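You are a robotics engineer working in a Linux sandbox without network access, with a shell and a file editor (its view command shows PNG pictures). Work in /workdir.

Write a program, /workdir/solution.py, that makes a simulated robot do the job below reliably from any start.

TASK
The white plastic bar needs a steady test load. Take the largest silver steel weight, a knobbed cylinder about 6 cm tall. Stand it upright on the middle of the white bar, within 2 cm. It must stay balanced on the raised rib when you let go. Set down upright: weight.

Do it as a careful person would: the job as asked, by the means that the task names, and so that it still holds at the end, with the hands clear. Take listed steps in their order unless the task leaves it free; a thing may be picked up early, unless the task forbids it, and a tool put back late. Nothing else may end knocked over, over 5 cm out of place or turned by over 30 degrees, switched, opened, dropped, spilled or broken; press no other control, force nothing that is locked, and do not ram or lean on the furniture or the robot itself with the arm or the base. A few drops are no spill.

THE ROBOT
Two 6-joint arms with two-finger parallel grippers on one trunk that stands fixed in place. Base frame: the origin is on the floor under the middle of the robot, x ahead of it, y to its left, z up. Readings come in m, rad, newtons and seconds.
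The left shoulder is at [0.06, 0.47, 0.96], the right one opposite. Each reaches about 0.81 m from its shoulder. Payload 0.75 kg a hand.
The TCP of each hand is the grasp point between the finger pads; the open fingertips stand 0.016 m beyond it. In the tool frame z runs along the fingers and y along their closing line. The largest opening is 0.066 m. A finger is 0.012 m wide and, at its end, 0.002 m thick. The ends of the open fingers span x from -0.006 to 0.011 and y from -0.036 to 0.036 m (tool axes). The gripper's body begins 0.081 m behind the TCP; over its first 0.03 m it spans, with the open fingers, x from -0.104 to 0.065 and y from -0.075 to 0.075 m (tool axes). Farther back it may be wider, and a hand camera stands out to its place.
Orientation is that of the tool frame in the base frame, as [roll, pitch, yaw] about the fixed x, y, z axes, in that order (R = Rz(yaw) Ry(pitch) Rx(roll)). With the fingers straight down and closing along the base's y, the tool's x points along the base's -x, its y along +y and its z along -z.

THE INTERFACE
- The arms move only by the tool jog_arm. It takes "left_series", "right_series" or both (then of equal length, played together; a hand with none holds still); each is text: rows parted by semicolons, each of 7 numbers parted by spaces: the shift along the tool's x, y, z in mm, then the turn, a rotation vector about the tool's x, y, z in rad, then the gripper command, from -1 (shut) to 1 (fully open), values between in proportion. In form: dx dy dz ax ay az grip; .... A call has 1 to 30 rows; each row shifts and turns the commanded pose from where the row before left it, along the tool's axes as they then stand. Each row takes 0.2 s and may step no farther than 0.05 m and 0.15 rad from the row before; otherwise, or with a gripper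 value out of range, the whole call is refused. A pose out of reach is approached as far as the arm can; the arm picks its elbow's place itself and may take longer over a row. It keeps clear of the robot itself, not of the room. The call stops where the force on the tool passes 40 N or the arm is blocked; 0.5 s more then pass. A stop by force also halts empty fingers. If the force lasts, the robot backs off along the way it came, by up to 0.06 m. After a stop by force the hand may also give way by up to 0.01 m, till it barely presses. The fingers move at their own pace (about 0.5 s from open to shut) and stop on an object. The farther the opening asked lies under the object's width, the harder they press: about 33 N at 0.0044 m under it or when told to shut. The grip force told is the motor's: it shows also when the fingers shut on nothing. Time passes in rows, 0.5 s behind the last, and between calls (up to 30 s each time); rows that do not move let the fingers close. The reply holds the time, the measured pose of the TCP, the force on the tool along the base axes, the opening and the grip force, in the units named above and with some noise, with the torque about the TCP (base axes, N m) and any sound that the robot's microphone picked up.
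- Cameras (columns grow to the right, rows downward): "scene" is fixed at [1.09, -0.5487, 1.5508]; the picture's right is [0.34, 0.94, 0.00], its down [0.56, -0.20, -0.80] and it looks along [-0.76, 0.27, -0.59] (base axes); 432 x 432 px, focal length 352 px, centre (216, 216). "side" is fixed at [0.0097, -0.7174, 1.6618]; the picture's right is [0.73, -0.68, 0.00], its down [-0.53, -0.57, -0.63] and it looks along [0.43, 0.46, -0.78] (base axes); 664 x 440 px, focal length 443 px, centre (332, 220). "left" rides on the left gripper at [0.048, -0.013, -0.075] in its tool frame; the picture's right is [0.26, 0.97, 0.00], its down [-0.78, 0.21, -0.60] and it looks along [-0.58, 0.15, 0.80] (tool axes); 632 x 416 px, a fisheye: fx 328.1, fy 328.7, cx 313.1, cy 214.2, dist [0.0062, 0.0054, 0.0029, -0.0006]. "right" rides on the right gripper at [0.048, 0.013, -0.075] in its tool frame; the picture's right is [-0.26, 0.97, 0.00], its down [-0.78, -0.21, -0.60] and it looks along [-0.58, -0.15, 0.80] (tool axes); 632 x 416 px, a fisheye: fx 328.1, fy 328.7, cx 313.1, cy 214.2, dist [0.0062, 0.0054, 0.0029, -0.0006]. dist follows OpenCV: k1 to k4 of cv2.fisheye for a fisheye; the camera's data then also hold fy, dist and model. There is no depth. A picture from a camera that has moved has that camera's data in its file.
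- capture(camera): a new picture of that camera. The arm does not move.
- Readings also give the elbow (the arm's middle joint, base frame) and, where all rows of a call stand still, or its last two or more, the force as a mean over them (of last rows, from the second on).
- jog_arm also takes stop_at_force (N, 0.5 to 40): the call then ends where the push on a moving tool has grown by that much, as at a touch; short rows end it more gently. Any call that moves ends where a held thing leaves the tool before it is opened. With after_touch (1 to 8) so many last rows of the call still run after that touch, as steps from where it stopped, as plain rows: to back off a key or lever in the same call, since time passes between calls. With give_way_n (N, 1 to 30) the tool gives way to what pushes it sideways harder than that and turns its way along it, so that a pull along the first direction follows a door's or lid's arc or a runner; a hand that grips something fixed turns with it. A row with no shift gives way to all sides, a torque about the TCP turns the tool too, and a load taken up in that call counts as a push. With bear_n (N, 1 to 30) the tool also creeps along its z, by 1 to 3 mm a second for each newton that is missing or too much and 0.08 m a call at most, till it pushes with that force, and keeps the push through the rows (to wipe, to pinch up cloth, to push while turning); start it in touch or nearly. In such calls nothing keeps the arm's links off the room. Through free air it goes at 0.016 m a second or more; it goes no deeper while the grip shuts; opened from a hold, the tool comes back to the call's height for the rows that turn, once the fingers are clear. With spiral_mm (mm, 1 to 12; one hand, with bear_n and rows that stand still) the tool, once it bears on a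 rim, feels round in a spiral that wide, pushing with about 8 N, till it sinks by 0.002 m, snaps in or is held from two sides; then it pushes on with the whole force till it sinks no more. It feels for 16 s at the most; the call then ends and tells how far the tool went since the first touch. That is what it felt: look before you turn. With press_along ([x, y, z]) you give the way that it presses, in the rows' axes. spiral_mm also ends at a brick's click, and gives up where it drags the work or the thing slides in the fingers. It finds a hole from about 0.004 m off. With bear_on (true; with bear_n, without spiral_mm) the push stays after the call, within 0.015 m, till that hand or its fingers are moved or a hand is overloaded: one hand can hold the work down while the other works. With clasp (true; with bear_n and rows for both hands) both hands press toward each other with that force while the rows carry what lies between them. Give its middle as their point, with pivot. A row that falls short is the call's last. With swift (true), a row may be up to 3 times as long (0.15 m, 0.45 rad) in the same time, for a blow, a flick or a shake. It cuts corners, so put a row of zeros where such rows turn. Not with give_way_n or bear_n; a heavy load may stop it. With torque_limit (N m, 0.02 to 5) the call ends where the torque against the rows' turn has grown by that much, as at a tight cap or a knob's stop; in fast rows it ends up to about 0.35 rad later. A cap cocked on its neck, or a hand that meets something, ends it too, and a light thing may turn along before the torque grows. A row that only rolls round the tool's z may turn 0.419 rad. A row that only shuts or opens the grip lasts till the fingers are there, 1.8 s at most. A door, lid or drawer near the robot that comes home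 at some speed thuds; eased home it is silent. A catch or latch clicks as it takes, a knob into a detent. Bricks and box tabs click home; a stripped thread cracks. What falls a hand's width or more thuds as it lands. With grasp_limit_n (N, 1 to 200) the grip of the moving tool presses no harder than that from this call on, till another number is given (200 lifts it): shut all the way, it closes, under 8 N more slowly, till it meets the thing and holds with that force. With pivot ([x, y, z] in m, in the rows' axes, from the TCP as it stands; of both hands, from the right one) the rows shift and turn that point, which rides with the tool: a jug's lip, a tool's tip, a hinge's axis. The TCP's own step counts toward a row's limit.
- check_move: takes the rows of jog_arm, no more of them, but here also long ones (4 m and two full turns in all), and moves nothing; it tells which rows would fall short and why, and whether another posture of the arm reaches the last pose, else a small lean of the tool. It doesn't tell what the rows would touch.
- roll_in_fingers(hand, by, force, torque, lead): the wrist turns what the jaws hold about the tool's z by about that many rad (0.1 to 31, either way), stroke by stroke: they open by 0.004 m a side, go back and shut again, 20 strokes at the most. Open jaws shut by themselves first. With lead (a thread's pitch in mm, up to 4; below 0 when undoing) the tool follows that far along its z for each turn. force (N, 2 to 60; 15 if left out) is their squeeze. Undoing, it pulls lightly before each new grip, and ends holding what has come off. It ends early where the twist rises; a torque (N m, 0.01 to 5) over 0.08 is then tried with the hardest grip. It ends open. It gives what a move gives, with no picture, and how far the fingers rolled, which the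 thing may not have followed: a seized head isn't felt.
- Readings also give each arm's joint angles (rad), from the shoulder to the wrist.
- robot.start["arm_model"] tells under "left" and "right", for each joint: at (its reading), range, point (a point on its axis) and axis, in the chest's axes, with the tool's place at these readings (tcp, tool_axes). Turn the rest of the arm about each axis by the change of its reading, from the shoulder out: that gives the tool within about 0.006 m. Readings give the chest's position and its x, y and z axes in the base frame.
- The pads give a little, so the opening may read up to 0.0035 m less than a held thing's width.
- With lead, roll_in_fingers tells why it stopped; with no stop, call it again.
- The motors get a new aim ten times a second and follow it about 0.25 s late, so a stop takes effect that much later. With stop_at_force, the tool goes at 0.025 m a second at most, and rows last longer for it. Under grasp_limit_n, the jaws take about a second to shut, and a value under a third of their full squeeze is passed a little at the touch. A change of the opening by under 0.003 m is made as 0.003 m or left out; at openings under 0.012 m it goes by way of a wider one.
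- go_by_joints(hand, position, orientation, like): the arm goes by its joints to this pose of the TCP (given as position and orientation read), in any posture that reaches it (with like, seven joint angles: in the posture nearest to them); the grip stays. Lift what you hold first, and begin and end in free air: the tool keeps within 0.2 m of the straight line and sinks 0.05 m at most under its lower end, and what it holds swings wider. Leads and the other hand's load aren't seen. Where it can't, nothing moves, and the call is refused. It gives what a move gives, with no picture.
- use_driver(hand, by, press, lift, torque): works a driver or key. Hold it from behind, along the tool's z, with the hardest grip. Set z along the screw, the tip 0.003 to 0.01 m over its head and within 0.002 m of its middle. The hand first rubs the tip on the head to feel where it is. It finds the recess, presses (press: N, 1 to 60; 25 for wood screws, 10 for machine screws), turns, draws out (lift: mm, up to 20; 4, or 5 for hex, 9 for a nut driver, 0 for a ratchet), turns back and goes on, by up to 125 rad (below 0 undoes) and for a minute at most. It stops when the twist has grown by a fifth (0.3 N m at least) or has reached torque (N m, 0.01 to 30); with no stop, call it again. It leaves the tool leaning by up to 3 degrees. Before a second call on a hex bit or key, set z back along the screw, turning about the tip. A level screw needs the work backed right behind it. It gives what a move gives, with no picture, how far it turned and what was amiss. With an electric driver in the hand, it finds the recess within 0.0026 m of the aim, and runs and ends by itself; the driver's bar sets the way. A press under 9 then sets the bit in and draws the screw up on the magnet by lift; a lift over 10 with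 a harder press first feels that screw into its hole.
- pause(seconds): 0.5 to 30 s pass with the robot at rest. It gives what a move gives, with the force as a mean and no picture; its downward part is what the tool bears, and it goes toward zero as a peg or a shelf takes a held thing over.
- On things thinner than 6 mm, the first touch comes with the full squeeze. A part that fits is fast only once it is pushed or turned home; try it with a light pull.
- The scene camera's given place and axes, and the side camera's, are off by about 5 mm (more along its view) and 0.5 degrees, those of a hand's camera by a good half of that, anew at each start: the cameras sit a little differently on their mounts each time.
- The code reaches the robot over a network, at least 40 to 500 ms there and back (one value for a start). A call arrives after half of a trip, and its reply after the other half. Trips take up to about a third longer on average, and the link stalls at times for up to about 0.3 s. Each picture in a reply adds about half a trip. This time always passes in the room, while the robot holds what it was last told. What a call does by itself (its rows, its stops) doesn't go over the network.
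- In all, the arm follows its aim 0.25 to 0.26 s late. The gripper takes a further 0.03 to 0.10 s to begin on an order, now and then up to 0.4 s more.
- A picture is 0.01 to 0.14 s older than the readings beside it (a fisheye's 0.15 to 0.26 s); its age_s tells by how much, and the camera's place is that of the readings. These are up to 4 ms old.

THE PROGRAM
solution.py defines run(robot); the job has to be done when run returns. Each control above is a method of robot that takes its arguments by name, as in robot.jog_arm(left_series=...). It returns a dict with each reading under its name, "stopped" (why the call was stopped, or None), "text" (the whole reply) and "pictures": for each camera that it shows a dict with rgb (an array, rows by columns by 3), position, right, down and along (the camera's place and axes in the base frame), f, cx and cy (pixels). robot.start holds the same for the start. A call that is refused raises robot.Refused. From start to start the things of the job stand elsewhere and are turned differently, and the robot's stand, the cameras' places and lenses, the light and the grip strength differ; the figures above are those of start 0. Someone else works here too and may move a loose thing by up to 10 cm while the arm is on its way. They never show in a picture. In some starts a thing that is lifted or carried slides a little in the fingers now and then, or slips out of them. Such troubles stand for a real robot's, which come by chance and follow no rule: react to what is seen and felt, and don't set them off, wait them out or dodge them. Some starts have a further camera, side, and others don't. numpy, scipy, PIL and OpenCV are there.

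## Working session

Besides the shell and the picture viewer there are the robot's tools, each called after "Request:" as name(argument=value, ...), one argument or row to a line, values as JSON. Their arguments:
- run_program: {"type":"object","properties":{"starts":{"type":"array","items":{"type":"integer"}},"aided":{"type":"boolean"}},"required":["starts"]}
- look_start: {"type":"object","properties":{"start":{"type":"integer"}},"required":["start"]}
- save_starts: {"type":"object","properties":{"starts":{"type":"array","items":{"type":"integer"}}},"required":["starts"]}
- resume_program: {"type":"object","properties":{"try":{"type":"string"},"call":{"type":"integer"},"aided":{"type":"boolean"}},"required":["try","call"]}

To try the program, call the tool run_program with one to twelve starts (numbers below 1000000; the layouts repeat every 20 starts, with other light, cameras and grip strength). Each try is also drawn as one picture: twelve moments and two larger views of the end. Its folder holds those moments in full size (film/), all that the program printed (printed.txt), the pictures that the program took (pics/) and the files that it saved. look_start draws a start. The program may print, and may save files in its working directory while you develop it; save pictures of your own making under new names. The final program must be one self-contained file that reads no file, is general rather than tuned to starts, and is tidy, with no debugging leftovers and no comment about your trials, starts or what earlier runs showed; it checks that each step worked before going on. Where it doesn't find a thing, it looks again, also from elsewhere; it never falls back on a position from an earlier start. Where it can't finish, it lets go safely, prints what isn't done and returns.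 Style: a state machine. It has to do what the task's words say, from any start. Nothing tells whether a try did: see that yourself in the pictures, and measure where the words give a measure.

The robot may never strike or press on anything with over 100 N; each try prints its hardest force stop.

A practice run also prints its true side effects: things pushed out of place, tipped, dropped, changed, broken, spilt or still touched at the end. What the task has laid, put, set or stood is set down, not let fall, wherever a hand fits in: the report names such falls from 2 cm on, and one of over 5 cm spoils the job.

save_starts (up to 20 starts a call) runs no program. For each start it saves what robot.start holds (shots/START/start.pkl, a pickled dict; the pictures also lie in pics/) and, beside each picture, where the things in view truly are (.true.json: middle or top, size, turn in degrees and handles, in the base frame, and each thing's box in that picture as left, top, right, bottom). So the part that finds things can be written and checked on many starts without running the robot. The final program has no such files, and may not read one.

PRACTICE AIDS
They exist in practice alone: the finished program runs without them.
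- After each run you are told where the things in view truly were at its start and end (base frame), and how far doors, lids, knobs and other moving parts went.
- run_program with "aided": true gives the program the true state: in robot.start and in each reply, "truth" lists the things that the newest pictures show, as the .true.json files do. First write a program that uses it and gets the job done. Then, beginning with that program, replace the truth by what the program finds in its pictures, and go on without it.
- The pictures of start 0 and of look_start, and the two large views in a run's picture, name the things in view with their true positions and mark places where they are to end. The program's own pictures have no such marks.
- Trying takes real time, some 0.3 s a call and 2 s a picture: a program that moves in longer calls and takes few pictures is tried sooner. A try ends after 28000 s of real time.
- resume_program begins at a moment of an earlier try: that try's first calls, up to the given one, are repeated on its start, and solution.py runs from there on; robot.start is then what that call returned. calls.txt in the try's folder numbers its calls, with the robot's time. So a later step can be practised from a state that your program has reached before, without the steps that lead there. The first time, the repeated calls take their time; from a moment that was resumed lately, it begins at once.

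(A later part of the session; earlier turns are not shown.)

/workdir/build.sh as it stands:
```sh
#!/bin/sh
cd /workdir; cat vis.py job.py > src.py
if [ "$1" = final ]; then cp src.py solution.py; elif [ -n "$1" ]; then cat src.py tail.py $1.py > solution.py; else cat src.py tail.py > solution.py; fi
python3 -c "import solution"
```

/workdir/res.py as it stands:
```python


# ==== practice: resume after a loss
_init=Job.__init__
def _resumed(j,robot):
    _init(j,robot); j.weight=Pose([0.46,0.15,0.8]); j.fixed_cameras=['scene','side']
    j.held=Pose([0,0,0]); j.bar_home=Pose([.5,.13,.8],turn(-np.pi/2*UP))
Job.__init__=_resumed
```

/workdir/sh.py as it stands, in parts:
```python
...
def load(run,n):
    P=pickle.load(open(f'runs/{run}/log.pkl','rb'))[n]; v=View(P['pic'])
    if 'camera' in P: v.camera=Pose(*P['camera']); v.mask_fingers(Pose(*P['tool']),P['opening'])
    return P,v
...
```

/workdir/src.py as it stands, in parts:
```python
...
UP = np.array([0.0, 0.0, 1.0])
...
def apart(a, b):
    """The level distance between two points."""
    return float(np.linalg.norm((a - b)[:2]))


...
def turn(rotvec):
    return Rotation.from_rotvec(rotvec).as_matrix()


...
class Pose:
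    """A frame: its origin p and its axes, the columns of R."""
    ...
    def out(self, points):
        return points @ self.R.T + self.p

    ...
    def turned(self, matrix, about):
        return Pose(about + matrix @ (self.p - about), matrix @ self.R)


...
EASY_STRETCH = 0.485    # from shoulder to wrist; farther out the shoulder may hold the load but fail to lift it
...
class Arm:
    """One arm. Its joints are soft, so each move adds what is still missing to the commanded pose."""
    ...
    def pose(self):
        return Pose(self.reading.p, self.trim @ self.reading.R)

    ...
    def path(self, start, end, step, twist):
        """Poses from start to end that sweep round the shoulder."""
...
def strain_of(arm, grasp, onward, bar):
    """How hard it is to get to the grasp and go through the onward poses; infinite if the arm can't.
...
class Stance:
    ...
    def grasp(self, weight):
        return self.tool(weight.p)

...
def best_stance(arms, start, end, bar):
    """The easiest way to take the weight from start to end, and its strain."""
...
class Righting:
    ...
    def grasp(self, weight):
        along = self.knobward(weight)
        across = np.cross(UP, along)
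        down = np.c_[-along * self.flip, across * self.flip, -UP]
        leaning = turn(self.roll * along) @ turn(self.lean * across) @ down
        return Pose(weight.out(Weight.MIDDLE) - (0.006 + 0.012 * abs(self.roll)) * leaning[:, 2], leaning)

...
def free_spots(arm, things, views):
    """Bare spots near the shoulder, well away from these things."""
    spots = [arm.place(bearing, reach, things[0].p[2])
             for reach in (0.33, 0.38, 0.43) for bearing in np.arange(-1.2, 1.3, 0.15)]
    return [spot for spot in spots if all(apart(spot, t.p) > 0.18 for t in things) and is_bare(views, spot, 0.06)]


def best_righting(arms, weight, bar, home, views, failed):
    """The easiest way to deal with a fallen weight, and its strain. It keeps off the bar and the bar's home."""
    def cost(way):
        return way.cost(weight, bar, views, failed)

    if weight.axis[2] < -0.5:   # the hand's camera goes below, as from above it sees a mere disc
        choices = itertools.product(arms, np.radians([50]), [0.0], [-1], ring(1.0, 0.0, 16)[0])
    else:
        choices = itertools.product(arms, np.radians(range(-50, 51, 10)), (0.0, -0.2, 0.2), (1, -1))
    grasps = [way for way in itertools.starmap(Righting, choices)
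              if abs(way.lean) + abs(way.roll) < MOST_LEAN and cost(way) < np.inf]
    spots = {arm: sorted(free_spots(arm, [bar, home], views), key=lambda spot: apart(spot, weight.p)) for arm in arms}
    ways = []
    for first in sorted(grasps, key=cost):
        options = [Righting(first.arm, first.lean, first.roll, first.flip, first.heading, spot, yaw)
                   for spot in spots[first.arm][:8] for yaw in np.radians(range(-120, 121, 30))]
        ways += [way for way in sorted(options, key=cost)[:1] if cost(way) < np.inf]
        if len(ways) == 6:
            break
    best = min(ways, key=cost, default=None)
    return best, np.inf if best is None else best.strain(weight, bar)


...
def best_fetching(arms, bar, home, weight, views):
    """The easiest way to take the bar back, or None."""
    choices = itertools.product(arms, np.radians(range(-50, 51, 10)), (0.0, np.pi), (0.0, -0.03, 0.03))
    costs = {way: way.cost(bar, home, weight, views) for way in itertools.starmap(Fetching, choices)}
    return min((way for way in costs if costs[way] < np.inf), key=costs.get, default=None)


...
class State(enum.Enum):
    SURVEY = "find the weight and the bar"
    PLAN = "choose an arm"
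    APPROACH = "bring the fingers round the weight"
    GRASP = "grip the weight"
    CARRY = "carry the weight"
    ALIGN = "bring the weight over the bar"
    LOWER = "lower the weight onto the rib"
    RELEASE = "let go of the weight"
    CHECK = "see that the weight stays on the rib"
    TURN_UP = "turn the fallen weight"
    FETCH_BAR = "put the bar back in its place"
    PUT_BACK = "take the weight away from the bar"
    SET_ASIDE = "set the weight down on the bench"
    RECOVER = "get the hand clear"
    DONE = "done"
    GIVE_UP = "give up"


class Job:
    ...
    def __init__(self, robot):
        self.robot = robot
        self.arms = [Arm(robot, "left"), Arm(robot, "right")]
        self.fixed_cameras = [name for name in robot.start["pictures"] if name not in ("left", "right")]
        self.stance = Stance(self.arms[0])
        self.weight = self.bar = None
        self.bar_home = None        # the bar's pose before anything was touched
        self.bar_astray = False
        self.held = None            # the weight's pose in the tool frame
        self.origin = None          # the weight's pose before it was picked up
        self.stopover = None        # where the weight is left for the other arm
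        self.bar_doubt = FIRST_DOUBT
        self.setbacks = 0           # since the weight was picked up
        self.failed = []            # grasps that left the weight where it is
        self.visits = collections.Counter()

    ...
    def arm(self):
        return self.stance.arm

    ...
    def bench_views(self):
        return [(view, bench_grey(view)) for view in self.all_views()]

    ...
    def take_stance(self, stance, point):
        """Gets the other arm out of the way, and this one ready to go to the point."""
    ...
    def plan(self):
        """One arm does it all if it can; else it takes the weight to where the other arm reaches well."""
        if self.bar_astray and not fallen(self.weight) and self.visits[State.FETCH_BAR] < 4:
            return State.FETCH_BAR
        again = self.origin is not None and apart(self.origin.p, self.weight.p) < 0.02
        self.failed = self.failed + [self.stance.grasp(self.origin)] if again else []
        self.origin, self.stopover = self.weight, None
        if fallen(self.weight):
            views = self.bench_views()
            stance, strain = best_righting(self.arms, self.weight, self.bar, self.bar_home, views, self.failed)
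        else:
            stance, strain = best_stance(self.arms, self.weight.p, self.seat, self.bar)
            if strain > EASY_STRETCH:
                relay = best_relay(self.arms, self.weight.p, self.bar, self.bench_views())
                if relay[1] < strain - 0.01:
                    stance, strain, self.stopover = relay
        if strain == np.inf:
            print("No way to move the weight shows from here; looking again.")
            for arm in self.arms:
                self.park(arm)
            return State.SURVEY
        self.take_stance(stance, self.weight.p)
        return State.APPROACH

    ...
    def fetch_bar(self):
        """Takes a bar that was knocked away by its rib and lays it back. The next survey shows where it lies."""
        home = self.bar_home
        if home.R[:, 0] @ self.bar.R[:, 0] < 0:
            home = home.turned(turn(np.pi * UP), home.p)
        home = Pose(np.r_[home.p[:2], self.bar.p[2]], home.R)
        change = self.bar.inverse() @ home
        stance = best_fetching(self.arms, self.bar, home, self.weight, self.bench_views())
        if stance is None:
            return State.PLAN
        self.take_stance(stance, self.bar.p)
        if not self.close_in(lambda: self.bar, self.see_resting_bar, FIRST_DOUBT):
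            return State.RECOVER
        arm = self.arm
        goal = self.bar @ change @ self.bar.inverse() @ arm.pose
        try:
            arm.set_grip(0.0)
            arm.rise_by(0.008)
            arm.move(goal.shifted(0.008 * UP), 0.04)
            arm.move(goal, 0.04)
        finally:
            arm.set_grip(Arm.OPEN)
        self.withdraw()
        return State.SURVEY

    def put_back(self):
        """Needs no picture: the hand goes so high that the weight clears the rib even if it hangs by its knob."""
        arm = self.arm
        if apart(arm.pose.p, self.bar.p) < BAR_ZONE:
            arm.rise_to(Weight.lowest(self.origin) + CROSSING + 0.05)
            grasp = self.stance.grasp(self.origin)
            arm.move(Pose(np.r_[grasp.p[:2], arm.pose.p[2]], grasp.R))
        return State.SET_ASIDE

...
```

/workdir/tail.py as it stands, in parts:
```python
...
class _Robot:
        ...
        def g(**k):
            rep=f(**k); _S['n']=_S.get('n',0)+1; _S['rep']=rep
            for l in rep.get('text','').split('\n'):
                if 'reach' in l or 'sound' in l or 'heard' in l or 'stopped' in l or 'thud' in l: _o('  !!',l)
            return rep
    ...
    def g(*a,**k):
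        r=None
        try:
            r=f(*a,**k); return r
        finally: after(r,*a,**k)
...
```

Request:
run_program(
  starts=[541,543,546,552,555,558],
  aided=true,
)

```text
start 541: the program ran to its end; ended at 537 s after 287 calls; force stops 0; side effects: none; picture: runs/039_start541/film.png
truly, at the start (base frame, m): 500 g test weight middle [0.43, -0.12, 0.831], turned -90.0 degrees; white bar middle [0.45, 0.08, 0.818], turned -90.0 degrees; meter switch middle [0.563, -0.267, 0.857], turned to 60.0 degrees (shut 0.0, open 60.0); log button middle [0.537, -0.335, 0.852], slid to -0.0 (shut 0.0, open 0.004); tare button middle [0.575, -0.313, 0.852], slid to -0.0 (shut 0.0, open 0.004); clear button middle [0.575, -0.357, 0.852], slid to -0.0 (shut 0.0, open 0.004); rubber tip middle [0.695, -0.175, 0.937], turned -90.0 degrees; touch probe middle [0.695, -0.175, 0.872], turned -90.0 degrees; plus jog button middle [0.542, 0.273, 0.856], slid to -0.0 (shut 0.0, open 0.004); stop knob middle [0.593, 0.249, 0.879], slid to 0.0 (shut 0.0, open 0.008); minus jog button middle [0.542, 0.313, 0.856], slid to -0.0 (shut 0.0, open 0.004); probe stand middle [0.695, -0.175, 0.827], turned -90.0 degrees; turntable middle [0.704, 0.0, 0.909], turned to 90.0 degrees (shut 0.0, open 90.0); force plate middle [0.722, 0.0, 0.937], slid to -0.0 (shut 0.0, open 0.0); sweep button middle [0.542, 0.357, 0.856], slid to -0.0 (shut 0.0, open 0.004); 50 g test weight middle [0.54, -0.541, 0.822], turned -90.0 degrees
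truly, at the end (base frame, m): 500 g test weight middle [0.454, 0.085, 0.868], turned -91.0 degrees; white bar middle [0.454, 0.083, 0.818], turned -92.0 degrees; go button middle [0.542, 0.437, 0.856], slid to -0.0 (shut 0.0, open 0.004); home button middle [0.542, 0.397, 0.856], slid to -0.0 (shut 0.0, open 0.004); sweep button middle [0.542, 0.357, 0.856], slid to -0.0 (shut 0.0, open 0.004); drive switch middle [0.589, 0.433, 0.861], turned to 60.0 degrees (shut 0.0, open 60.0); unit dial middle [0.563, -0.403, 0.857], turned to -40.0 degrees (shut -40.0, open 40.0); minus jog button middle [0.542, 0.313, 0.856], slid to -0.0 (shut 0.0, open 0.004); log button middle [0.537, -0.335, 0.852], slid to -0.0 (shut 0.0, open 0.004); speed dial middle [0.589, 0.373, 0.861], turned to 40.0 degrees (shut -40.0, open 40.0); 20 g test weight middle [0.54, -0.513, 0.819], turned -90.0 degrees; 50 g test weight middle [0.54, -0.541, 0.822], turned -90.0 degrees; clear button middle [0.575, -0.357, 0.852], slid to -0.0 (shut 0.0, open 0.004); 100 g test weight middle [0.54, -0.575, 0.826], turned -90.0 degrees; thin bar middle [0.55, 0.585, 0.818], turned -87.0 degrees; plus jog button middle [0.542, 0.273, 0.856], slid to -0.0 (shut 0.0, open 0.004)
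truly, parts that move: meter switch turns from 0 (shut) to 60 (open) degrees: 60 at the start, 60 to 60 on the way, 60 at the end; log button slides from 0 (shut) to 4 (open) mm: -0 at the start, -0 to -0 on the way, -0 at the end; tare button slides from 0 (shut) to 4 (open) mm: -0 at the start, -0 to -0 on the way, -0 at the end; clear button slides from 0 (shut) to 4 (open) mm: -0 at the start, -0 to -0 on the way, -0 at the end; plus jog button slides from 0 (shut) to 4 (open) mm: -0 at the start, -0 to -0 on the way, -0 at the end; stop knob slides from 0 (shut) to 8 (open) mm: 0 at the start, 0 to 0 on the way, 0 at the end; minus jog button slides from 0 (shut) to 4 (open) mm: -0 at the start, -0 to -0 on the way, -0 at the end; turntable turns from 0 (shut) to 90 (open) degrees: 90 at the start, 90 to 90 on the way, 90 at the end
Setback while trying to carry the weight; the fingers are 29 mm apart.
drop at 0.04
A move ended early: dropped on purpose
Setback while trying to carry the weight; the fingers are 44 mm apart.
A move ended early: the hand rests on something
Setback while trying to bring the fingers round the weight; the fingers are 66 mm apart.
The weight stands on the middle of the rib.
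survey plan(r30/0 relay) approach grasp carry set_aside plan(l50/-12) approach grasp carry recover put_back set_aside plan(l50/20) approach grasp carry recover survey plan(l lean40) approach recover survey plan(l lean50) approach grasp turn_up set_aside plan fetch_bar(left lean -20 along 0.00) survey plan(l35/-12) approach grasp carry align lower release check

start 543: the program ran to its end; ended at 355 s after 228 calls; force stops 0; side effects: white bar was pushed out of place; picture: runs/039_start543/film.png
truly, at the start (base frame, m): 500 g test weight middle [0.43, -0.12, 0.831], turned -90.0 degrees; white bar middle [0.45, 0.08, 0.818], turned -90.0 degrees; plus jog button middle [0.542, 0.273, 0.856], slid to -0.0 (shut 0.0, open 0.004); meter switch middle [0.563, -0.267, 0.857], turned to 60.0 degrees (shut 0.0, open 60.0); stop knob middle [0.593, 0.249, 0.879], slid to 0.0 (shut 0.0, open 0.008); minus jog button middle [0.542, 0.313, 0.856], slid to -0.0 (shut 0.0, open 0.004); tare button middle [0.575, -0.313, 0.852], slid to -0.0 (shut 0.0, open 0.004); sweep button middle [0.542, 0.357, 0.856], slid to -0.0 (shut 0.0, open 0.004); rubber tip middle [0.695, -0.175, 0.937], turned -90.0 degrees; angle dial middle [0.631, 0.307, 0.861], turned to 120.0 degrees (shut -120.0, open 120.0); home button middle [0.542, 0.397, 0.856], slid to -0.0 (shut 0.0, open 0.004); speed dial middle [0.589, 0.373, 0.861], turned to 40.0 degrees (shut -40.0, open 40.0); turntable middle [0.704, 0.0, 0.909], turned to 90.0 degrees (shut 0.0, open 90.0); touch probe middle [0.695, -0.175, 0.872], turned -90.0 degrees; unit dial middle [0.563, -0.403, 0.857], turned to -40.0 degrees (shut -40.0, open 40.0); force plate middle [0.722, 0.0, 0.937], slid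 to -0.0 (shut 0.0, open 0.0)
truly, at the end (base frame, m): 500 g test weight middle [0.55, 0.12, 0.868], turned 57.0 degrees; white bar middle [0.551, 0.119, 0.819], turned -17.0 degrees; go button middle [0.542, 0.437, 0.856], slid to -0.0 (shut 0.0, open 0.004); home button middle [0.542, 0.397, 0.856], slid to -0.0 (shut 0.0, open 0.004); sweep button middle [0.542, 0.357, 0.856], slid to -0.0 (shut 0.0, open 0.004); drive switch middle [0.589, 0.433, 0.861], turned to 60.0 degrees (shut 0.0, open 60.0); unit dial middle [0.563, -0.403, 0.857], turned to -40.0 degrees (shut -40.0, open 40.0); minus jog button middle [0.542, 0.313, 0.856], slid to -0.0 (shut 0.0, open 0.004); speed dial middle [0.589, 0.373, 0.861], turned to 40.0 degrees (shut -40.0, open 40.0); 20 g test weight middle [0.54, -0.513, 0.819], turned -90.0 degrees; log button middle [0.537, -0.335, 0.852], slid to -0.0 (shut 0.0, open 0.004); 50 g test weight middle [0.54, -0.541, 0.822], turned -90.0 degrees; 100 g test weight middle [0.54, -0.575, 0.826], turned -90.0 degrees; clear button middle [0.575, -0.357, 0.852], slid to -0.0 (shut 0.0, open 0.004); thin bar middle [0.55, 0.585, 0.818], turned -87.0 degrees; 200 g test weight middle [0.54, -0.615, 0.831], turned -90.0 degrees
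truly, parts that move: plus jog button slides from 0 (shut) to 4 (open) mm: -0 at the start, -0 to -0 on the way, -0 at the end; meter switch turns from 0 (shut) to 60 (open) degrees: 60 at the start, 60 to 60 on the way, 60 at the end; stop knob slides from 0 (shut) to 8 (open) mm: 0 at the start, 0 to 0 on the way, 0 at the end; minus jog button slides from 0 (shut) to 4 (open) mm: -0 at the start, -0 to -0 on the way, -0 at the end; tare button slides from 0 (shut) to 4 (open) mm: -0 at the start, -0 to -0 on the way, -0 at the end; sweep button slides from 0 (shut) to 4 (open) mm: -0 at the start, -0 to -0 on the way, -0 at the end; angle dial turns from -120 (shut) to 120 (open) degrees: 120 at the start, 120 to 120 on the way, 120 at the end; home button slides from 0 (shut) to 4 (open) mm: -0 at the start, -0 to -0 on the way, -0 at the end
Setback while trying to bring the fingers round the weight; the fingers are 66 mm apart.
drop at 0.05
A move ended early: dropped on purpose
Setback while trying to carry the weight; the fingers are 44 mm apart.
Setback while trying to carry the weight; the fingers are 38 mm apart.
The weight stands on the middle of the rib.
The bar was last seen away from where it first lay.
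survey plan(r35/0 relay) approach recover survey plan(r35/-12 relay) approach grasp carry set_aside plan(l50/-12) approach grasp carry recover survey plan fetch_bar plan fetch_bar plan fetch_bar plan fetch_bar plan(l50/-12) approach grasp carry recover survey plan(l50/12) approach grasp carry align lower release check

start 546: the program ran to its end; ended at 343 s after 202 calls; force stops 0; side effects: none; picture: runs/039_start546/film.png
truly, at the start (base frame, m): 500 g test weight middle [0.43, -0.12, 0.831], turned -90.0 degrees; white bar middle [0.45, 0.08, 0.818], turned -90.0 degrees; plus jog button middle [0.542, 0.273, 0.856], slid to -0.0 (shut 0.0, open 0.004); stop knob middle [0.593, 0.249, 0.879], slid to 0.0 (shut 0.0, open 0.008); angle dial middle [0.631, 0.307, 0.861], turned to 120.0 degrees (shut -120.0, open 120.0); home button middle [0.542, 0.397, 0.856], slid to -0.0 (shut 0.0, open 0.004); meter switch middle [0.563, -0.267, 0.857], turned to 60.0 degrees (shut 0.0, open 60.0); turntable middle [0.704, 0.0, 0.909], turned to 90.0 degrees (shut 0.0, open 90.0); force plate middle [0.722, 0.0, 0.937], slid to -0.0 (shut 0.0, open 0.0); log button middle [0.537, -0.335, 0.852], slid to -0.0 (shut 0.0, open 0.004); tare button middle [0.575, -0.313, 0.852], slid to -0.0 (shut 0.0, open 0.004); clear button middle [0.575, -0.357, 0.852], slid to -0.0 (shut 0.0, open 0.004); rubber tip middle [0.695, -0.175, 0.937], turned -90.0 degrees
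truly, at the end (base frame, m): 500 g test weight middle [0.451, 0.082, 0.868], turned -12.0 degrees; white bar middle [0.451, 0.082, 0.818], turned -88.0 degrees; unit dial middle [0.563, -0.403, 0.857], turned to -40.0 degrees (shut -40.0, open 40.0); log button middle [0.537, -0.335, 0.852], slid to -0.0 (shut 0.0, open 0.004); 20 g test weight middle [0.54, -0.513, 0.819], turned -90.0 degrees; 50 g test weight middle [0.54, -0.541, 0.822], turned -90.0 degrees; 100 g test weight middle [0.54, -0.575, 0.826], turned -90.0 degrees; clear button middle [0.575, -0.357, 0.852], slid to -0.0 (shut 0.0, open 0.004); 200 g test weight middle [0.54, -0.615, 0.831], turned -90.0 degrees; weight block middle [0.54, -0.569, 0.808], turned -90.0 degrees; tare button middle [0.575, -0.313, 0.852], slid to -0.0 (shut 0.0, open 0.004); meter switch middle [0.563, -0.267, 0.857], turned to 60.0 degrees (shut 0.0, open 60.0); stop knob middle [0.593, 0.249, 0.879], slid to 0.0 (shut 0.0, open 0.008); test log card middle [0.645, -0.6, 0.8], turned -86.0 degrees
truly, parts that move: plus jog button slides from 0 (shut) to 4 (open) mm: -0 at the start, -0 to -0 on the way, -0 at the end; stop knob slides from 0 (shut) to 8 (open) mm: 0 at the start, 0 to 0 on the way, 0 at the end; angle dial turns from -120 (shut) to 120 (open) degrees: 120 at the start, 120 to 120 on the way, 120 at the end; home button slides from 0 (shut) to 4 (open) mm: -0 at the start, -0 to -0 on the way, -0 at the end; meter switch turns from 0 (shut) to 60 (open) degrees: 60 at the start, 60 to 60 on the way, 60 at the end; turntable turns from 0 (shut) to 90 (open) degrees: 90 at the start, 90 to 90 on the way, 90 at the end; force plate slides from 0 (shut) to 0 (open) mm: -0 at the start, -0 to -0 on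 the way, -0 at the end; log button slides from 0 (shut) to 4 (open) mm: -0 at the start, -0 to -0 on the way, -0 at the end
Setback while trying to bring the fingers round the weight; the fingers are 66 mm apart.
drop at 0.05
A move ended early: dropped on purpose
Setback while trying to carry the weight; the fingers are 44 mm apart.
The weight stands on the middle of the rib.
survey plan(r35/0 relay) approach recover survey plan(r35/-12 relay) approach grasp carry set_aside plan(l35/0) approach grasp carry recover survey plan(l lean50) approach grasp turn_up set_aside plan(l40/-12) approach grasp carry align lower release check

start 552: the program ran to its end; ended at 639 s after 321 calls; force stops 0; side effects: none; picture: runs/039_start552/film.png
truly, at the start (base frame, m): 500 g test weight middle [0.48, -0.12, 0.831], turned -90.0 degrees; white bar middle [0.5, 0.08, 0.818], turned -90.0 degrees; meter switch middle [0.613, -0.267, 0.857], turned to 60.0 degrees (shut 0.0, open 60.0); log button middle [0.587, -0.335, 0.852], slid to -0.0 (shut 0.0, open 0.004); tare button middle [0.625, -0.313, 0.852], slid to -0.0 (shut 0.0, open 0.004); clear button middle [0.625, -0.357, 0.852], slid to -0.0 (shut 0.0, open 0.004); plus jog button middle [0.592, 0.273, 0.856], slid to -0.0 (shut 0.0, open 0.004); unit dial middle [0.613, -0.403, 0.857], turned to -40.0 degrees (shut -40.0, open 40.0); minus jog button middle [0.592, 0.313, 0.856], slid to -0.0 (shut 0.0, open 0.004); stop knob middle [0.643, 0.249, 0.879], slid to 0.0 (shut 0.0, open 0.008); rubber tip middle [0.745, -0.175, 0.937], turned -90.0 degrees; sweep button middle [0.592, 0.357, 0.856], slid to -0.0 (shut 0.0, open 0.004); touch probe middle [0.745, -0.175, 0.872], turned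 -90.0 degrees; speed dial middle [0.639, 0.373, 0.861], turned to 40.0 degrees (shut -40.0, open 40.0); 20 g test weight middle [0.59, -0.513, 0.819], turned -90.0 degrees; angle dial middle [0.681, 0.307, 0.861], turned to 120.0 degrees (shut -120.0, open 120.0)
truly, at the end (base frame, m): 500 g test weight middle [0.498, 0.079, 0.868], turned 119.0 degrees; white bar middle [0.499, 0.078, 0.818], turned -90.0 degrees; unit dial middle [0.613, -0.403, 0.857], turned to -40.0 degrees (shut -40.0, open 40.0); log button middle [0.587, -0.335, 0.852], slid to -0.0 (shut 0.0, open 0.004); 20 g test weight middle [0.59, -0.513, 0.819], turned -90.0 degrees; 50 g test weight middle [0.59, -0.541, 0.822], turned -90.0 degrees; minus jog button middle [0.592, 0.313, 0.856], slid to -0.0 (shut 0.0, open 0.004); 100 g test weight middle [0.59, -0.575, 0.826], turned -90.0 degrees; speed dial middle [0.639, 0.373, 0.861], turned to 40.0 degrees (shut -40.0, open 40.0); clear button middle [0.625, -0.357, 0.852], slid to -0.0 (shut 0.0, open 0.004); 200 g test weight middle [0.59, -0.615, 0.831], turned -90.0 degrees; weight block middle [0.59, -0.569, 0.808], turned -90.0 degrees; plus jog button middle [0.592, 0.273, 0.856], slid to -0.0 (shut 0.0, open 0.004); tare button middle [0.625, -0.313, 0.852], slid to -0.0 (shut 0.0, open 0.004); meter switch middle [0.613, -0.267, 0.857], turned to 60.0 degrees (shut 0.0, open 60.0); stop knob middle [0.643, 0.249, 0.879], slid to 0.0 (shut 0.0, open 0.008)
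truly, parts that move: meter switch turns from 0 (shut) to 60 (open) degrees: 60 at the start, 60 to 60 on the way, 60 at the end; log button slides from 0 (shut) to 4 (open) mm: -0 at the start, -0 to -0 on the way, -0 at the end; tare button slides from 0 (shut) to 4 (open) mm: -0 at the start, -0 to -0 on the way, -0 at the end; clear button slides from 0 (shut) to 4 (open) mm: -0 at the start, -0 to -0 on the way, -0 at the end; plus jog button slides from 0 (shut) to 4 (open) mm: -0 at the start, -0 to -0 on the way, -0 at the end; unit dial turns from -40 (shut) to 40 (open) degrees: -40 at the start, -40 to -40 on the way, -40 at the end; minus jog button slides from 0 (shut) to 4 (open) mm: -0 at the start, -0 to -0 on the way, -0 at the end; stop knob slides from 0 (shut) to 8 (open) mm: 0 at the start, 0 to 0 on the way, 0 at the end
A move ended early: stopped in row 9 (left hand): the held thing left the tool; the commanded pose is now the measured one
Setback while trying to carry the weight; the fingers are 0 mm apart.
A move ended early: stopped in row 9 (left hand): the held thing left the tool; the commanded pose is now the measured one
Setback while trying to carry the weight; the fingers are 0 mm apart.
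drop at 0.03
A move ended early: dropped on purpose
Setback while trying to carry the weight; the fingers are 44 mm apart.
A move ended early: stopped in row 12 (left hand): the held thing left the tool; the commanded pose is now the measured one
Setback while trying to turn the fallen weight; the fingers are 0 mm apart.
The weight stands on the middle of the rib.
survey plan(r45/-12 relay) approach grasp carry set_aside plan(l50/12) approach grasp carry recover survey plan(l50/-12) approach grasp carry recover survey plan(l50/20) approach grasp carry recover survey plan(l lean30) approach grasp turn_up recover survey plan(r lean50) approach grasp turn_up set_aside plan fetch_bar(left lean 30 along 0.03) survey plan(r45/-12 relay) approach grasp carry set_aside plan(l50/12) approach grasp carry align lower release check

start 555: the program ran to its end; ended at 1139 s after 455 calls; force stops 1, the hardest at 40 N; side effects: none; picture: runs/039_start555/film.png
truly, at the start (base frame, m): 500 g test weight middle [0.43, -0.07, 0.831], turned -90.0 degrees; white bar middle [0.45, 0.13, 0.818], turned -90.0 degrees; meter switch middle [0.563, -0.217, 0.857], turned to 60.0 degrees (shut 0.0, open 60.0); plus jog button middle [0.542, 0.323, 0.856], slid to -0.0 (shut 0.0, open 0.004); log button middle [0.537, -0.285, 0.852], slid to -0.0 (shut 0.0, open 0.004); stop knob middle [0.593, 0.299, 0.879], slid to 0.0 (shut 0.0, open 0.008); tare button middle [0.575, -0.263, 0.852], slid to -0.0 (shut 0.0, open 0.004); minus jog button middle [0.542, 0.363, 0.856], slid to -0.0 (shut 0.0, open 0.004); clear button middle [0.575, -0.307, 0.852], slid to -0.0 (shut 0.0, open 0.004); unit dial middle [0.563, -0.353, 0.857], turned to -40.0 degrees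 (shut -40.0, open 40.0); rubber tip middle [0.695, -0.125, 0.937], turned -90.0 degrees; angle dial middle [0.631, 0.357, 0.861], turned to 120.0 degrees (shut -120.0, open 120.0); turntable middle [0.704, 0.05, 0.909], turned to 90.0 degrees (shut 0.0, open 90.0); home button middle [0.542, 0.447, 0.856], slid to -0.0 (shut 0.0, open 0.004); touch probe middle [0.695, -0.125, 0.872], turned -90.0 degrees; force plate middle [0.722, 0.05, 0.937], slid to -0.0 (shut 0.0, open 0.0)
truly, at the end (base frame, m): 500 g test weight middle [0.451, 0.134, 0.868], turned 36.0 degrees; white bar middle [0.45, 0.134, 0.818], turned -89.0 degrees; minus jog button middle [0.542, 0.363, 0.856], slid to -0.0 (shut 0.0, open 0.004); plus jog button middle [0.542, 0.323, 0.856], slid to -0.0 (shut 0.0, open 0.004); 50 g test weight middle [0.54, -0.491, 0.822], turned -90.0 degrees; 100 g test weight middle [0.54, -0.525, 0.826], turned -90.0 degrees; 20 g test weight middle [0.54, -0.463, 0.819], turned -90.0 degrees; unit dial middle [0.563, -0.353, 0.857], turned to -40.0 degrees (shut -40.0, open 40.0); 200 g test weight middle [0.54, -0.565, 0.831], turned -90.0 degrees; weight block middle [0.54, -0.519, 0.808], turned -90.0 degrees; log button middle [0.537, -0.285, 0.852], slid to -0.0 (shut 0.0, open 0.004); stop knob middle [0.593, 0.299, 0.879], slid to 0.0 (shut 0.0, open 0.008); clear button middle [0.575, -0.307, 0.852], slid to -0.0 (shut 0.0, open 0.004); tare button middle [0.575, -0.263, 0.852], slid to -0.0 (shut 0.0, open 0.004); meter switch middle [0.563, -0.217, 0.857], turned to 60.0 degrees (shut 0.0, open 60.0); test log card middle [0.645, -0.55, 0.8], turned -86.0 degrees
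truly, parts that move: meter switch turns from 0 (shut) to 60 (open) degrees: 60 at the start, 60 to 60 on the way, 60 at the end; plus jog button slides from 0 (shut) to 4 (open) mm: -0 at the start, -0 to -0 on the way, -0 at the end; log button slides from 0 (shut) to 4 (open) mm: -0 at the start, -0 to -0 on the way, -0 at the end; stop knob slides from 0 (shut) to 8 (open) mm: 0 at the start, 0 to 0 on the way, 0 at the end; tare button slides from 0 (shut) to 4 (open) mm: -0 at the start, -0 to -0 on the way, -0 at the end; minus jog button slides from 0 (shut) to 4 (open) mm: -0 at the start, -0 to -0 on the way, -0 at the end; clear button slides from 0 (shut) to 4 (open) mm: -0 at the start, -0 to -0 on the way, -0 at the end; unit dial turns from -40 (shut) to 40 (open) degrees: -40 at the start, -40 to -40 on the way, -40 at the end
Setback while trying to bring the fingers round the weight; the fingers are 66 mm apart.
A move ended early: stopped in row 9 (left hand): the held thing left the tool; the commanded pose is now the measured one
Setback while trying to carry the weight; the fingers are 0 mm apart.
drop at 0.05
A move ended early: dropped on purpose
Setback while trying to carry the weight; the fingers are 44 mm apart.
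A move ended early: stopped in row 13 (right hand): the force on the tool passed its limit at 40 N (the readings are from after the stop); the commanded pose is now the measured one
Setback while trying to turn the fallen weight; the fingers are 37 mm apart.
A move ended early: stopped in row 5 (right hand): the held thing left the tool; the commanded pose is now the measured one
Setback while trying to get the hand clear; the fingers are 0 mm apart.
A move ended early: stopped in row 15 (right hand): the held thing left the tool; the commanded pose is now the measured one
Setback while trying to turn the fallen weight; the fingers are 0 mm apart.
A move ended early: stopped in row 7 (left hand): the held thing left the tool; the commanded pose is now the measured one
Setback while trying to turn the fallen weight; the fingers are 0 mm apart.
A move ended early: stopped in row 14 (left hand): the held thing left the tool; the commanded pose is now the measured one
Setback while trying to turn the fallen weight; the fingers are 0 mm apart.
A move ended early: stopped in row 10 (right hand): the held thing left the tool; the commanded pose is now the measured one
Setback while trying to turn the fallen weight; the fingers are 0 mm apart.
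Setback while trying to bring the fingers round the weight; the fingers are 66 mm apart.
The weight stands on the middle of the rib.
survey plan(r50/-12 relay) approach recover survey plan(l50/-12) approach grasp carry recover survey plan(l50/-12) approach grasp carry recover survey plan(r lean50) approach grasp turn_up recover recover survey plan(r lean40) approach grasp turn_up recover survey plan(l lean50) approach grasp turn_up recover survey plan(r lean-50) approach grasp turn_up set_aside plan(l lean40) approach grasp turn_up recover survey plan(r lean-50) approach grasp turn_up recover survey plan(r lean40) approach recover survey plan(r lean40) approach grasp turn_up set_aside plan(r45/-12 relay) approach grasp carry set_aside plan(l50/-12) approach grasp carry align lower release check

start 558: the program ran to its end; ended at 256 s after 111 calls; force stops 0; side effects: none; picture: runs/039_start558/film.png
truly, at the start (base frame, m): 500 g test weight middle [0.43, -0.02, 0.831], turned -90.0 degrees; white bar middle [0.45, 0.18, 0.818], turned -90.0 degrees; meter switch middle [0.563, -0.167, 0.857], turned to 60.0 degrees (shut 0.0, open 60.0); log button middle [0.537, -0.235, 0.852], slid to -0.0 (shut 0.0, open 0.004); tare button middle [0.575, -0.213, 0.852], slid to -0.0 (shut 0.0, open 0.004); clear button middle [0.575, -0.257, 0.852], slid to -0.0 (shut 0.0, open 0.004); plus jog button middle [0.542, 0.373, 0.856], slid to -0.0 (shut 0.0, open 0.004); stop knob middle [0.593, 0.349, 0.879], slid to 0.0 (shut 0.0, open 0.008); unit dial middle [0.563, -0.303, 0.857], turned to -40.0 degrees (shut -40.0, open 40.0); minus jog button middle [0.542, 0.413, 0.856], slid to -0.0 (shut 0.0, open 0.004); rubber tip middle [0.695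, -0.075, 0.937], turned -90.0 degrees
truly, at the end (base frame, m): 500 g test weight middle [0.45, 0.18, 0.868], turned -63.0 degrees; white bar middle [0.45, 0.178, 0.818], turned -90.0 degrees; sweep button middle [0.542, 0.457, 0.856], slid to -0.0 (shut 0.0, open 0.004); minus jog button middle [0.542, 0.413, 0.856], slid to -0.0 (shut 0.0, open 0.004); plus jog button middle [0.542, 0.373, 0.856], slid to -0.0 (shut 0.0, open 0.004); 100 g test weight middle [0.54, -0.475, 0.826], turned -90.0 degrees; 200 g test weight middle [0.54, -0.515, 0.831], turned -90.0 degrees; 50 g test weight middle [0.54, -0.441, 0.822], turned -90.0 degrees; speed dial middle [0.589, 0.473, 0.861], turned to 40.0 degrees (shut -40.0, open 40.0); 20 g test weight middle [0.54, -0.413, 0.819], turned -90.0 degrees; weight block middle [0.54, -0.469, 0.808], turned -90.0 degrees; stop knob middle [0.593, 0.349, 0.879], slid to 0.0 (shut 0.0, open 0.008); unit dial middle [0.563, -0.303, 0.857], turned to -40.0 degrees (shut -40.0, open 40.0); angle dial middle [0.631, 0.407, 0.861], turned to 120.0 degrees (shut -120.0, open 120.0); log button middle [0.537, -0.235, 0.852], slid to -0.0 (shut 0.0, open 0.004); clear button middle [0.575, -0.257, 0.852], slid to -0.0 (shut 0.0, open 0.004)
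truly, parts that move: meter switch turns from 0 (shut) to 60 (open) degrees: 60 at the start, 60 to 60 on the way, 60 at the end; log button slides from 0 (shut) to 4 (open) mm: -0 at the start, -0 to -0 on the way, -0 at the end; tare button slides from 0 (shut) to 4 (open) mm: -0 at the start, -0 to -0 on the way, -0 at the end; clear button slides from 0 (shut) to 4 (open) mm: -0 at the start, -0 to -0 on the way, -0 at the end; plus jog button slides from 0 (shut) to 4 (open) mm: -0 at the start, -0 to -0 on the way, -0 at the end; stop knob slides from 0 (shut) to 8 (open) mm: 0 at the start, 0 to 0 on the way, 0 at the end; unit dial turns from -40 (shut) to 40 (open) degrees: -40 at the start, -40 to -40 on the way, -40 at the end; minus jog button slides from 0 (shut) to 4 (open) mm: -0 at the start, -0 to -0 on the way, -0 at the end
Setback while trying to bring the fingers round the weight; the fingers are 66 mm apart.
drop at 0.03
A move ended early: dropped on purpose
Setback while trying to carry the weight; the fingers are 44 mm apart.
The weight stands on the middle of the rib.
survey plan(l50/12) approach recover survey plan(l50/-12) approach grasp carry recover survey plan(l30/0) approach grasp carry align lower release check
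```

```bash
cd /workdir && python3 - <<'E'
import glob,re,numpy as np
R=[]
for d in sorted(glob.glob('runs/0[23]*')):
    try: L=open(d+'/out.txt').read().split('\n')
    except Exception: continue
    cur=None; G=[]
    for l in L:
        m=re.search(r'grip 0.0 -> (\S+) (\S+)',l)
        if m and float(m[1])>.03: cur=dict(w=float(m[1]),F=float(m[2]),left=0,slid=0,kind='?'); G.append(cur)
        if cur is None: continue
        if 'STATE grasp' in l and cur['kind']=='?': cur['kind']='T' if 'TURN_UP' in l else 'C'
        if 'held thing left' in l: cur['left']=1
        m=re.search(r' w (0\.0\d+) j',l)
        if m and .015<float(m[1])<.033: cur['slid']=1
        if 'grip 0.066' in l: cur=None
    if G: R.append((np.mean([g['F'] for g in G]),d[5:],''.join(g['kind']+('!' if g['left'] else '~' if g['slid'] else '') for g in G)))
R.sort()
for lo,hi in ((0,22),(22,24),(24,27),(27,30),(30,34),(34,60)):
    S=[r for r in R if lo<=r[0]<hi]; s=''.join(r[2] for r in S)
    print(lo,hi,'tries',len(S),'with loss',sum('!' in r[2] for r in S),'with slide',sum('~' in r[2] for r in S),'| C',s.count('C'),'C!',s.count('C!'),'C~',s.count('C~'),'T',s.count('T'),'T!',s.count('T!'))
print(' '.join('%.0f:%s:%s'%(r[0],r[1].replace('_start','/'),r[2]) for r in R if '!' in r[2]))
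E
```

```text
0 22 tries 16 with loss 2 with slide 4 | C 35 C! 1 C~ 4 T 10 T! 1
22 24 tries 11 with loss 1 with slide 2 | C 27 C! 1 C~ 2 T 5 T! 2
24 27 tries 13 with loss 1 with slide 2 | C 29 C! 0 C~ 2 T 6 T! 1
27 30 tries 8 with loss 2 with slide 1 | C 19 C! 2 C~ 1 T 4 T! 1
30 34 tries 46 with loss 10 with slide 8 | C 128 C! 13 C~ 9 T 25 T! 8
34 60 tries 0 with loss 0 with slide 0 | C 0 C! 0 C~ 0 T 0 T! 0
21:031/8:CCTC!C 21:038/8:T!TC 22:025/415:C~C!T!TT!CCC 27:034/31:CCT!TC 29:026/7:CCT!TC 29:023/319:CC!C!C 33:025/407:C~CC!C!C 33:034/9:C~CCT!TCC 33:025/402:CC!C!C!C 33:024/354:C~C!TTC 33:033/2:CCCTT!TC 33:026/2:CC~CC~C!CTC 33:026/4:C!CCTCC!C 33:039/555:C!CT!T!T!TT!T!TCC 33:039/552:CC!C!CT!TCC 33:033/13:CC??TC!C
```

```bash
cd /workdir && sed -n '/DROP/,$p' runs/039_start543/out.txt | grep "TRUE\|STATE" | awk '/STATE/{print; n=0; next} {if(n++<1) print}' | head -12 | cut -c1-170; cat > p8.py <<'E'
import numpy as np,pickle,itertools,sys
from src import *
class Rb: start=pickle.load(open('shots/3/start.pkl','rb'))
arms=[Arm(Rb,'left'),Arm(Rb,'right')]
def bar(x,y,a): return Pose([x,y,.8],turn(np.radians(a)*UP))
def test(b,home,w):
    if home.R[:,0]@b.R[:,0]<0: home=home.turned(turn(np.pi*UP),home.p)
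    for ww in (w,[0,0,0]):
        s=best_fetching(arms,b,home,Pose(ww),[])
        print('  ',ww,s and (s.arm.side,round(np.degrees(s.lean)),s.along,round(strain_of(s.arm,s.grasp(b),s.arm.path(s.grasp(b),s.grasp(home),.03,.2),b),3)))
test(bar(.551,.119,-17),bar(.45,.08,-90),eval(sys.argv[1]))
E
python3 p8.py "[0.41,0.1,0.8]"; grep "TRUE" runs/034_start14/out.txt | tail -1 | cut -c1-170; grep "TRUE" runs/034_start14/out.txt | head -1 | cut -c1-170
```

```text
  pic 41 left call 91 TRUE w [0.437 0.072 0.831] tilt 0 w-seat [-114.0, -47.0, -38.0] bar [0.551 0.119 0.819] -17.0
STATE carry -> None 
STATE recover -> State.SURVEY 
  pic 43 scene call 99 TRUE w [0.437 0.072 0.831] tilt 0 w-seat [-114.0, -47.0, -38.0] bar [0.551 0.119 0.819] -17.0
STATE survey -> State.PLAN 
STATE plan -> State.FETCH_BAR 
  pic 47 scene call 103 TRUE w [0.437 0.072 0.831] tilt 0 w-seat [-114.0, -47.0, -38.0] bar [0.551 0.119 0.819] -17.0
STATE fetch_bar -> State.PLAN 
STATE plan -> State.FETCH_BAR 
  pic 51 scene call 107 TRUE w [0.437 0.072 0.831] tilt 0 w-seat [-114.0, -47.0, -38.0] bar [0.551 0.119 0.819] -17.0
STATE fetch_bar -> State.PLAN 
STATE plan -> State.FETCH_BAR 
   [0.41, 0.1, 0.8] None
   [0, 0, 0] ('left', 30, 0.0, 0.559)
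  pic 163 right call 398 TRUE w [0.567 0.005 0.868] tilt 0 w-seat [-2.0, -2.0, 0.0] bar [0.569 0.007 0.818] -77.0
  pic 0 scene call 1 TRUE w [ 0.53  -0.22   0.831] tilt 0 w-seat [-20.0, -200.0, -37.0] bar [ 0.55  -0.02   0.818] -90.0
```

```bash
cd /workdir && python3 - <<'E'
j=open('job.py').read()
def rep(s,a,b):
    assert s.count(a)==1,(s.count(a),a); return s.replace(a,b)
j=rep(j,'''def best_righting(''','''def best_clearing(arms, start, bar, home, views):
    """The easiest way to take the upright weight out of the bar's way home: its stance, strain and spot."""
    ways = [(*best_stance([arm], start, spot, bar), spot)
            for arm in arms for spot in free_spots(arm, [bar, home], views)]
    return min(ways, key=lambda way: max(way[1], EASY_STRETCH) + 0.2 * apart(way[2], start),
               default=(None, np.inf, None))


def best_righting(''')
j=rep(j,'''    PUT_BACK = ''','''    MAKE_ROOM = "take the weight out of the bar's way"
    PUT_BACK = ''')
j=rep(j,'''        if stance is None:
            return State.PLAN
''','''        if stance is None:
            return State.MAKE_ROOM
''')
j=rep(j,'''    def put_back(self):''','''    def make_room(self):
        if all(apart(self.weight.p, pose.p) > 0.15 for pose in (self.bar, self.bar_home)):
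            return State.PLAN
        stance, strain, spot = best_clearing(self.arms, self.weight.p, self.bar, self.bar_home, self.bench_views())
        if strain == np.inf:
            return State.PLAN
        self.origin, self.stopover = self.weight, spot
        self.take_stance(stance, self.weight.p)
        return State.APPROACH

    def put_back(self):''')
j=rep(j,"self.visits[State.FETCH_BAR] < 4","self.visits[State.FETCH_BAR] < 6")
j=rep(j,"# where the weight is left for the other arm","# where the weight is left on the bench for now")
open('job.py','w').write(j)
E
sed -i 's/j.weight=Pose(\[0.46,0.15,0.8\])/j.weight=Pose([0.42,0.10,0.8])/; s/Pose(\[.5,.13,.8\]/Pose([.45,.08,.8]/' res.py; ./build.sh res; awk 'length>120' src.py; sed -n 97,100p runs/039_start543/calls.txt
```

```text
97 169.3 s jog_arm
98 173.2 s jog_arm
99 173.4 s capture
100 173.7 s capture
```

Request:
resume_program(
  try="039_start543",
  call=98,
  aided=true,
)

```text
start 543: the program ran to its end; ended at 383 s after 135 calls; force stops 0; side effects: none; picture: runs/040_start543/film.png
truly, at the start (base frame, m): 500 g test weight middle [0.43, -0.12, 0.831], turned -90.0 degrees; white bar middle [0.45, 0.08, 0.818], turned -90.0 degrees; plus jog button middle [0.542, 0.273, 0.856], slid to -0.0 (shut 0.0, open 0.004); meter switch middle [0.563, -0.267, 0.857], turned to 60.0 degrees (shut 0.0, open 60.0); stop knob middle [0.593, 0.249, 0.879], slid to 0.0 (shut 0.0, open 0.008); minus jog button middle [0.542, 0.313, 0.856], slid to -0.0 (shut 0.0, open 0.004); tare button middle [0.575, -0.313, 0.852], slid to -0.0 (shut 0.0, open 0.004); sweep button middle [0.542, 0.357, 0.856], slid to -0.0 (shut 0.0, open 0.004); rubber tip middle [0.695, -0.175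, 0.937], turned -90.0 degrees; angle dial middle [0.631, 0.307, 0.861], turned to 120.0 degrees (shut -120.0, open 120.0); home button middle [0.542, 0.397, 0.856], slid to -0.0 (shut 0.0, open 0.004); speed dial middle [0.589, 0.373, 0.861], turned to 40.0 degrees (shut -40.0, open 40.0); turntable middle [0.704, 0.0, 0.909], turned to 90.0 degrees (shut 0.0, open 90.0); touch probe middle [0.695, -0.175, 0.872], turned -90.0 degrees; unit dial middle [0.563, -0.403, 0.857], turned to -40.0 degrees (shut -40.0, open 40.0); force plate middle [0.722, 0.0, 0.937], slid to -0.0 (shut 0.0, open 0.0)
truly, at the end (base frame, m): 500 g test weight middle [0.449, 0.074, 0.868], turned 46.0 degrees; white bar middle [0.449, 0.073, 0.818], turned -93.0 degrees; go button middle [0.542, 0.437, 0.856], slid to -0.0 (shut 0.0, open 0.004); home button middle [0.542, 0.397, 0.856], slid to -0.0 (shut 0.0, open 0.004); sweep button middle [0.542, 0.357, 0.856], slid to -0.0 (shut 0.0, open 0.004); unit dial middle [0.563, -0.403, 0.857], turned to -40.0 degrees (shut -40.0, open 40.0); drive switch middle [0.589, 0.433, 0.861], turned to 60.0 degrees (shut 0.0, open 60.0); minus jog button middle [0.542, 0.313, 0.856], slid to -0.0 (shut 0.0, open 0.004); 20 g test weight middle [0.54, -0.513, 0.819], turned -90.0 degrees; speed dial middle [0.589, 0.373, 0.861], turned to 40.0 degrees (shut -40.0, open 40.0); 50 g test weight middle [0.54, -0.541, 0.822], turned -90.0 degrees; 100 g test weight middle [0.54, -0.575, 0.826], turned -90.0 degrees; 200 g test weight middle [0.54, -0.615, 0.831], turned -90.0 degrees; thin bar middle [0.55, 0.585, 0.818], turned -87.0 degrees; plus jog button middle [0.542, 0.273, 0.856], slid to -0.0 (shut 0.0, open 0.004); weight block middle [0.54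, -0.569, 0.808], turned -90.0 degrees
truly, parts that move: plus jog button slides from 0 (shut) to 4 (open) mm: -0 at the start, -0 to -0 on the way, -0 at the end; meter switch turns from 0 (shut) to 60 (open) degrees: 60 at the start, 60 to 60 on the way, 60 at the end; stop knob slides from 0 (shut) to 8 (open) mm: 0 at the start, 0 to 0 on the way, 0 at the end; minus jog button slides from 0 (shut) to 4 (open) mm: -0 at the start, -0 to -0 on the way, -0 at the end; tare button slides from 0 (shut) to 4 (open) mm: -0 at the start, -0 to -0 on the way, -0 at the end; sweep button slides from 0 (shut) to 4 (open) mm: -0 at the start, -0 to -0 on the way, -0 at the end; angle dial turns from -120 (shut) to 120 (open) degrees: 120 at the start, 120 to 120 on the way, 120 at the end; home button slides from 0 (shut) to 4 (open) mm: -0 at the start, -0 to -0 on the way, -0 at the end
Setback while trying to carry the weight; the fingers are 32 mm apart.
The weight stands on the middle of the rib.
survey plan fetch_bar make_room approach grasp carry recover put_back set_aside plan fetch_bar(left lean 30 along -0.03) survey plan(l35/-12) approach grasp carry align lower release check
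```

```bash
cd /workdir && cp job.py job_v13.py && cp vis.py vis_v10.py && ./build.sh final && awk 'length>120' solution.py; grep -n " $" solution.py; grep -c -i "truth\|pickle\|practice" solution.py; cp solution.py final_v2.py; md5sum solution.py; wc -l solution.py
```

```text
0
3b1903b91f22ac19376d40d66d9e375a  solution.py
1513 solution.py
```

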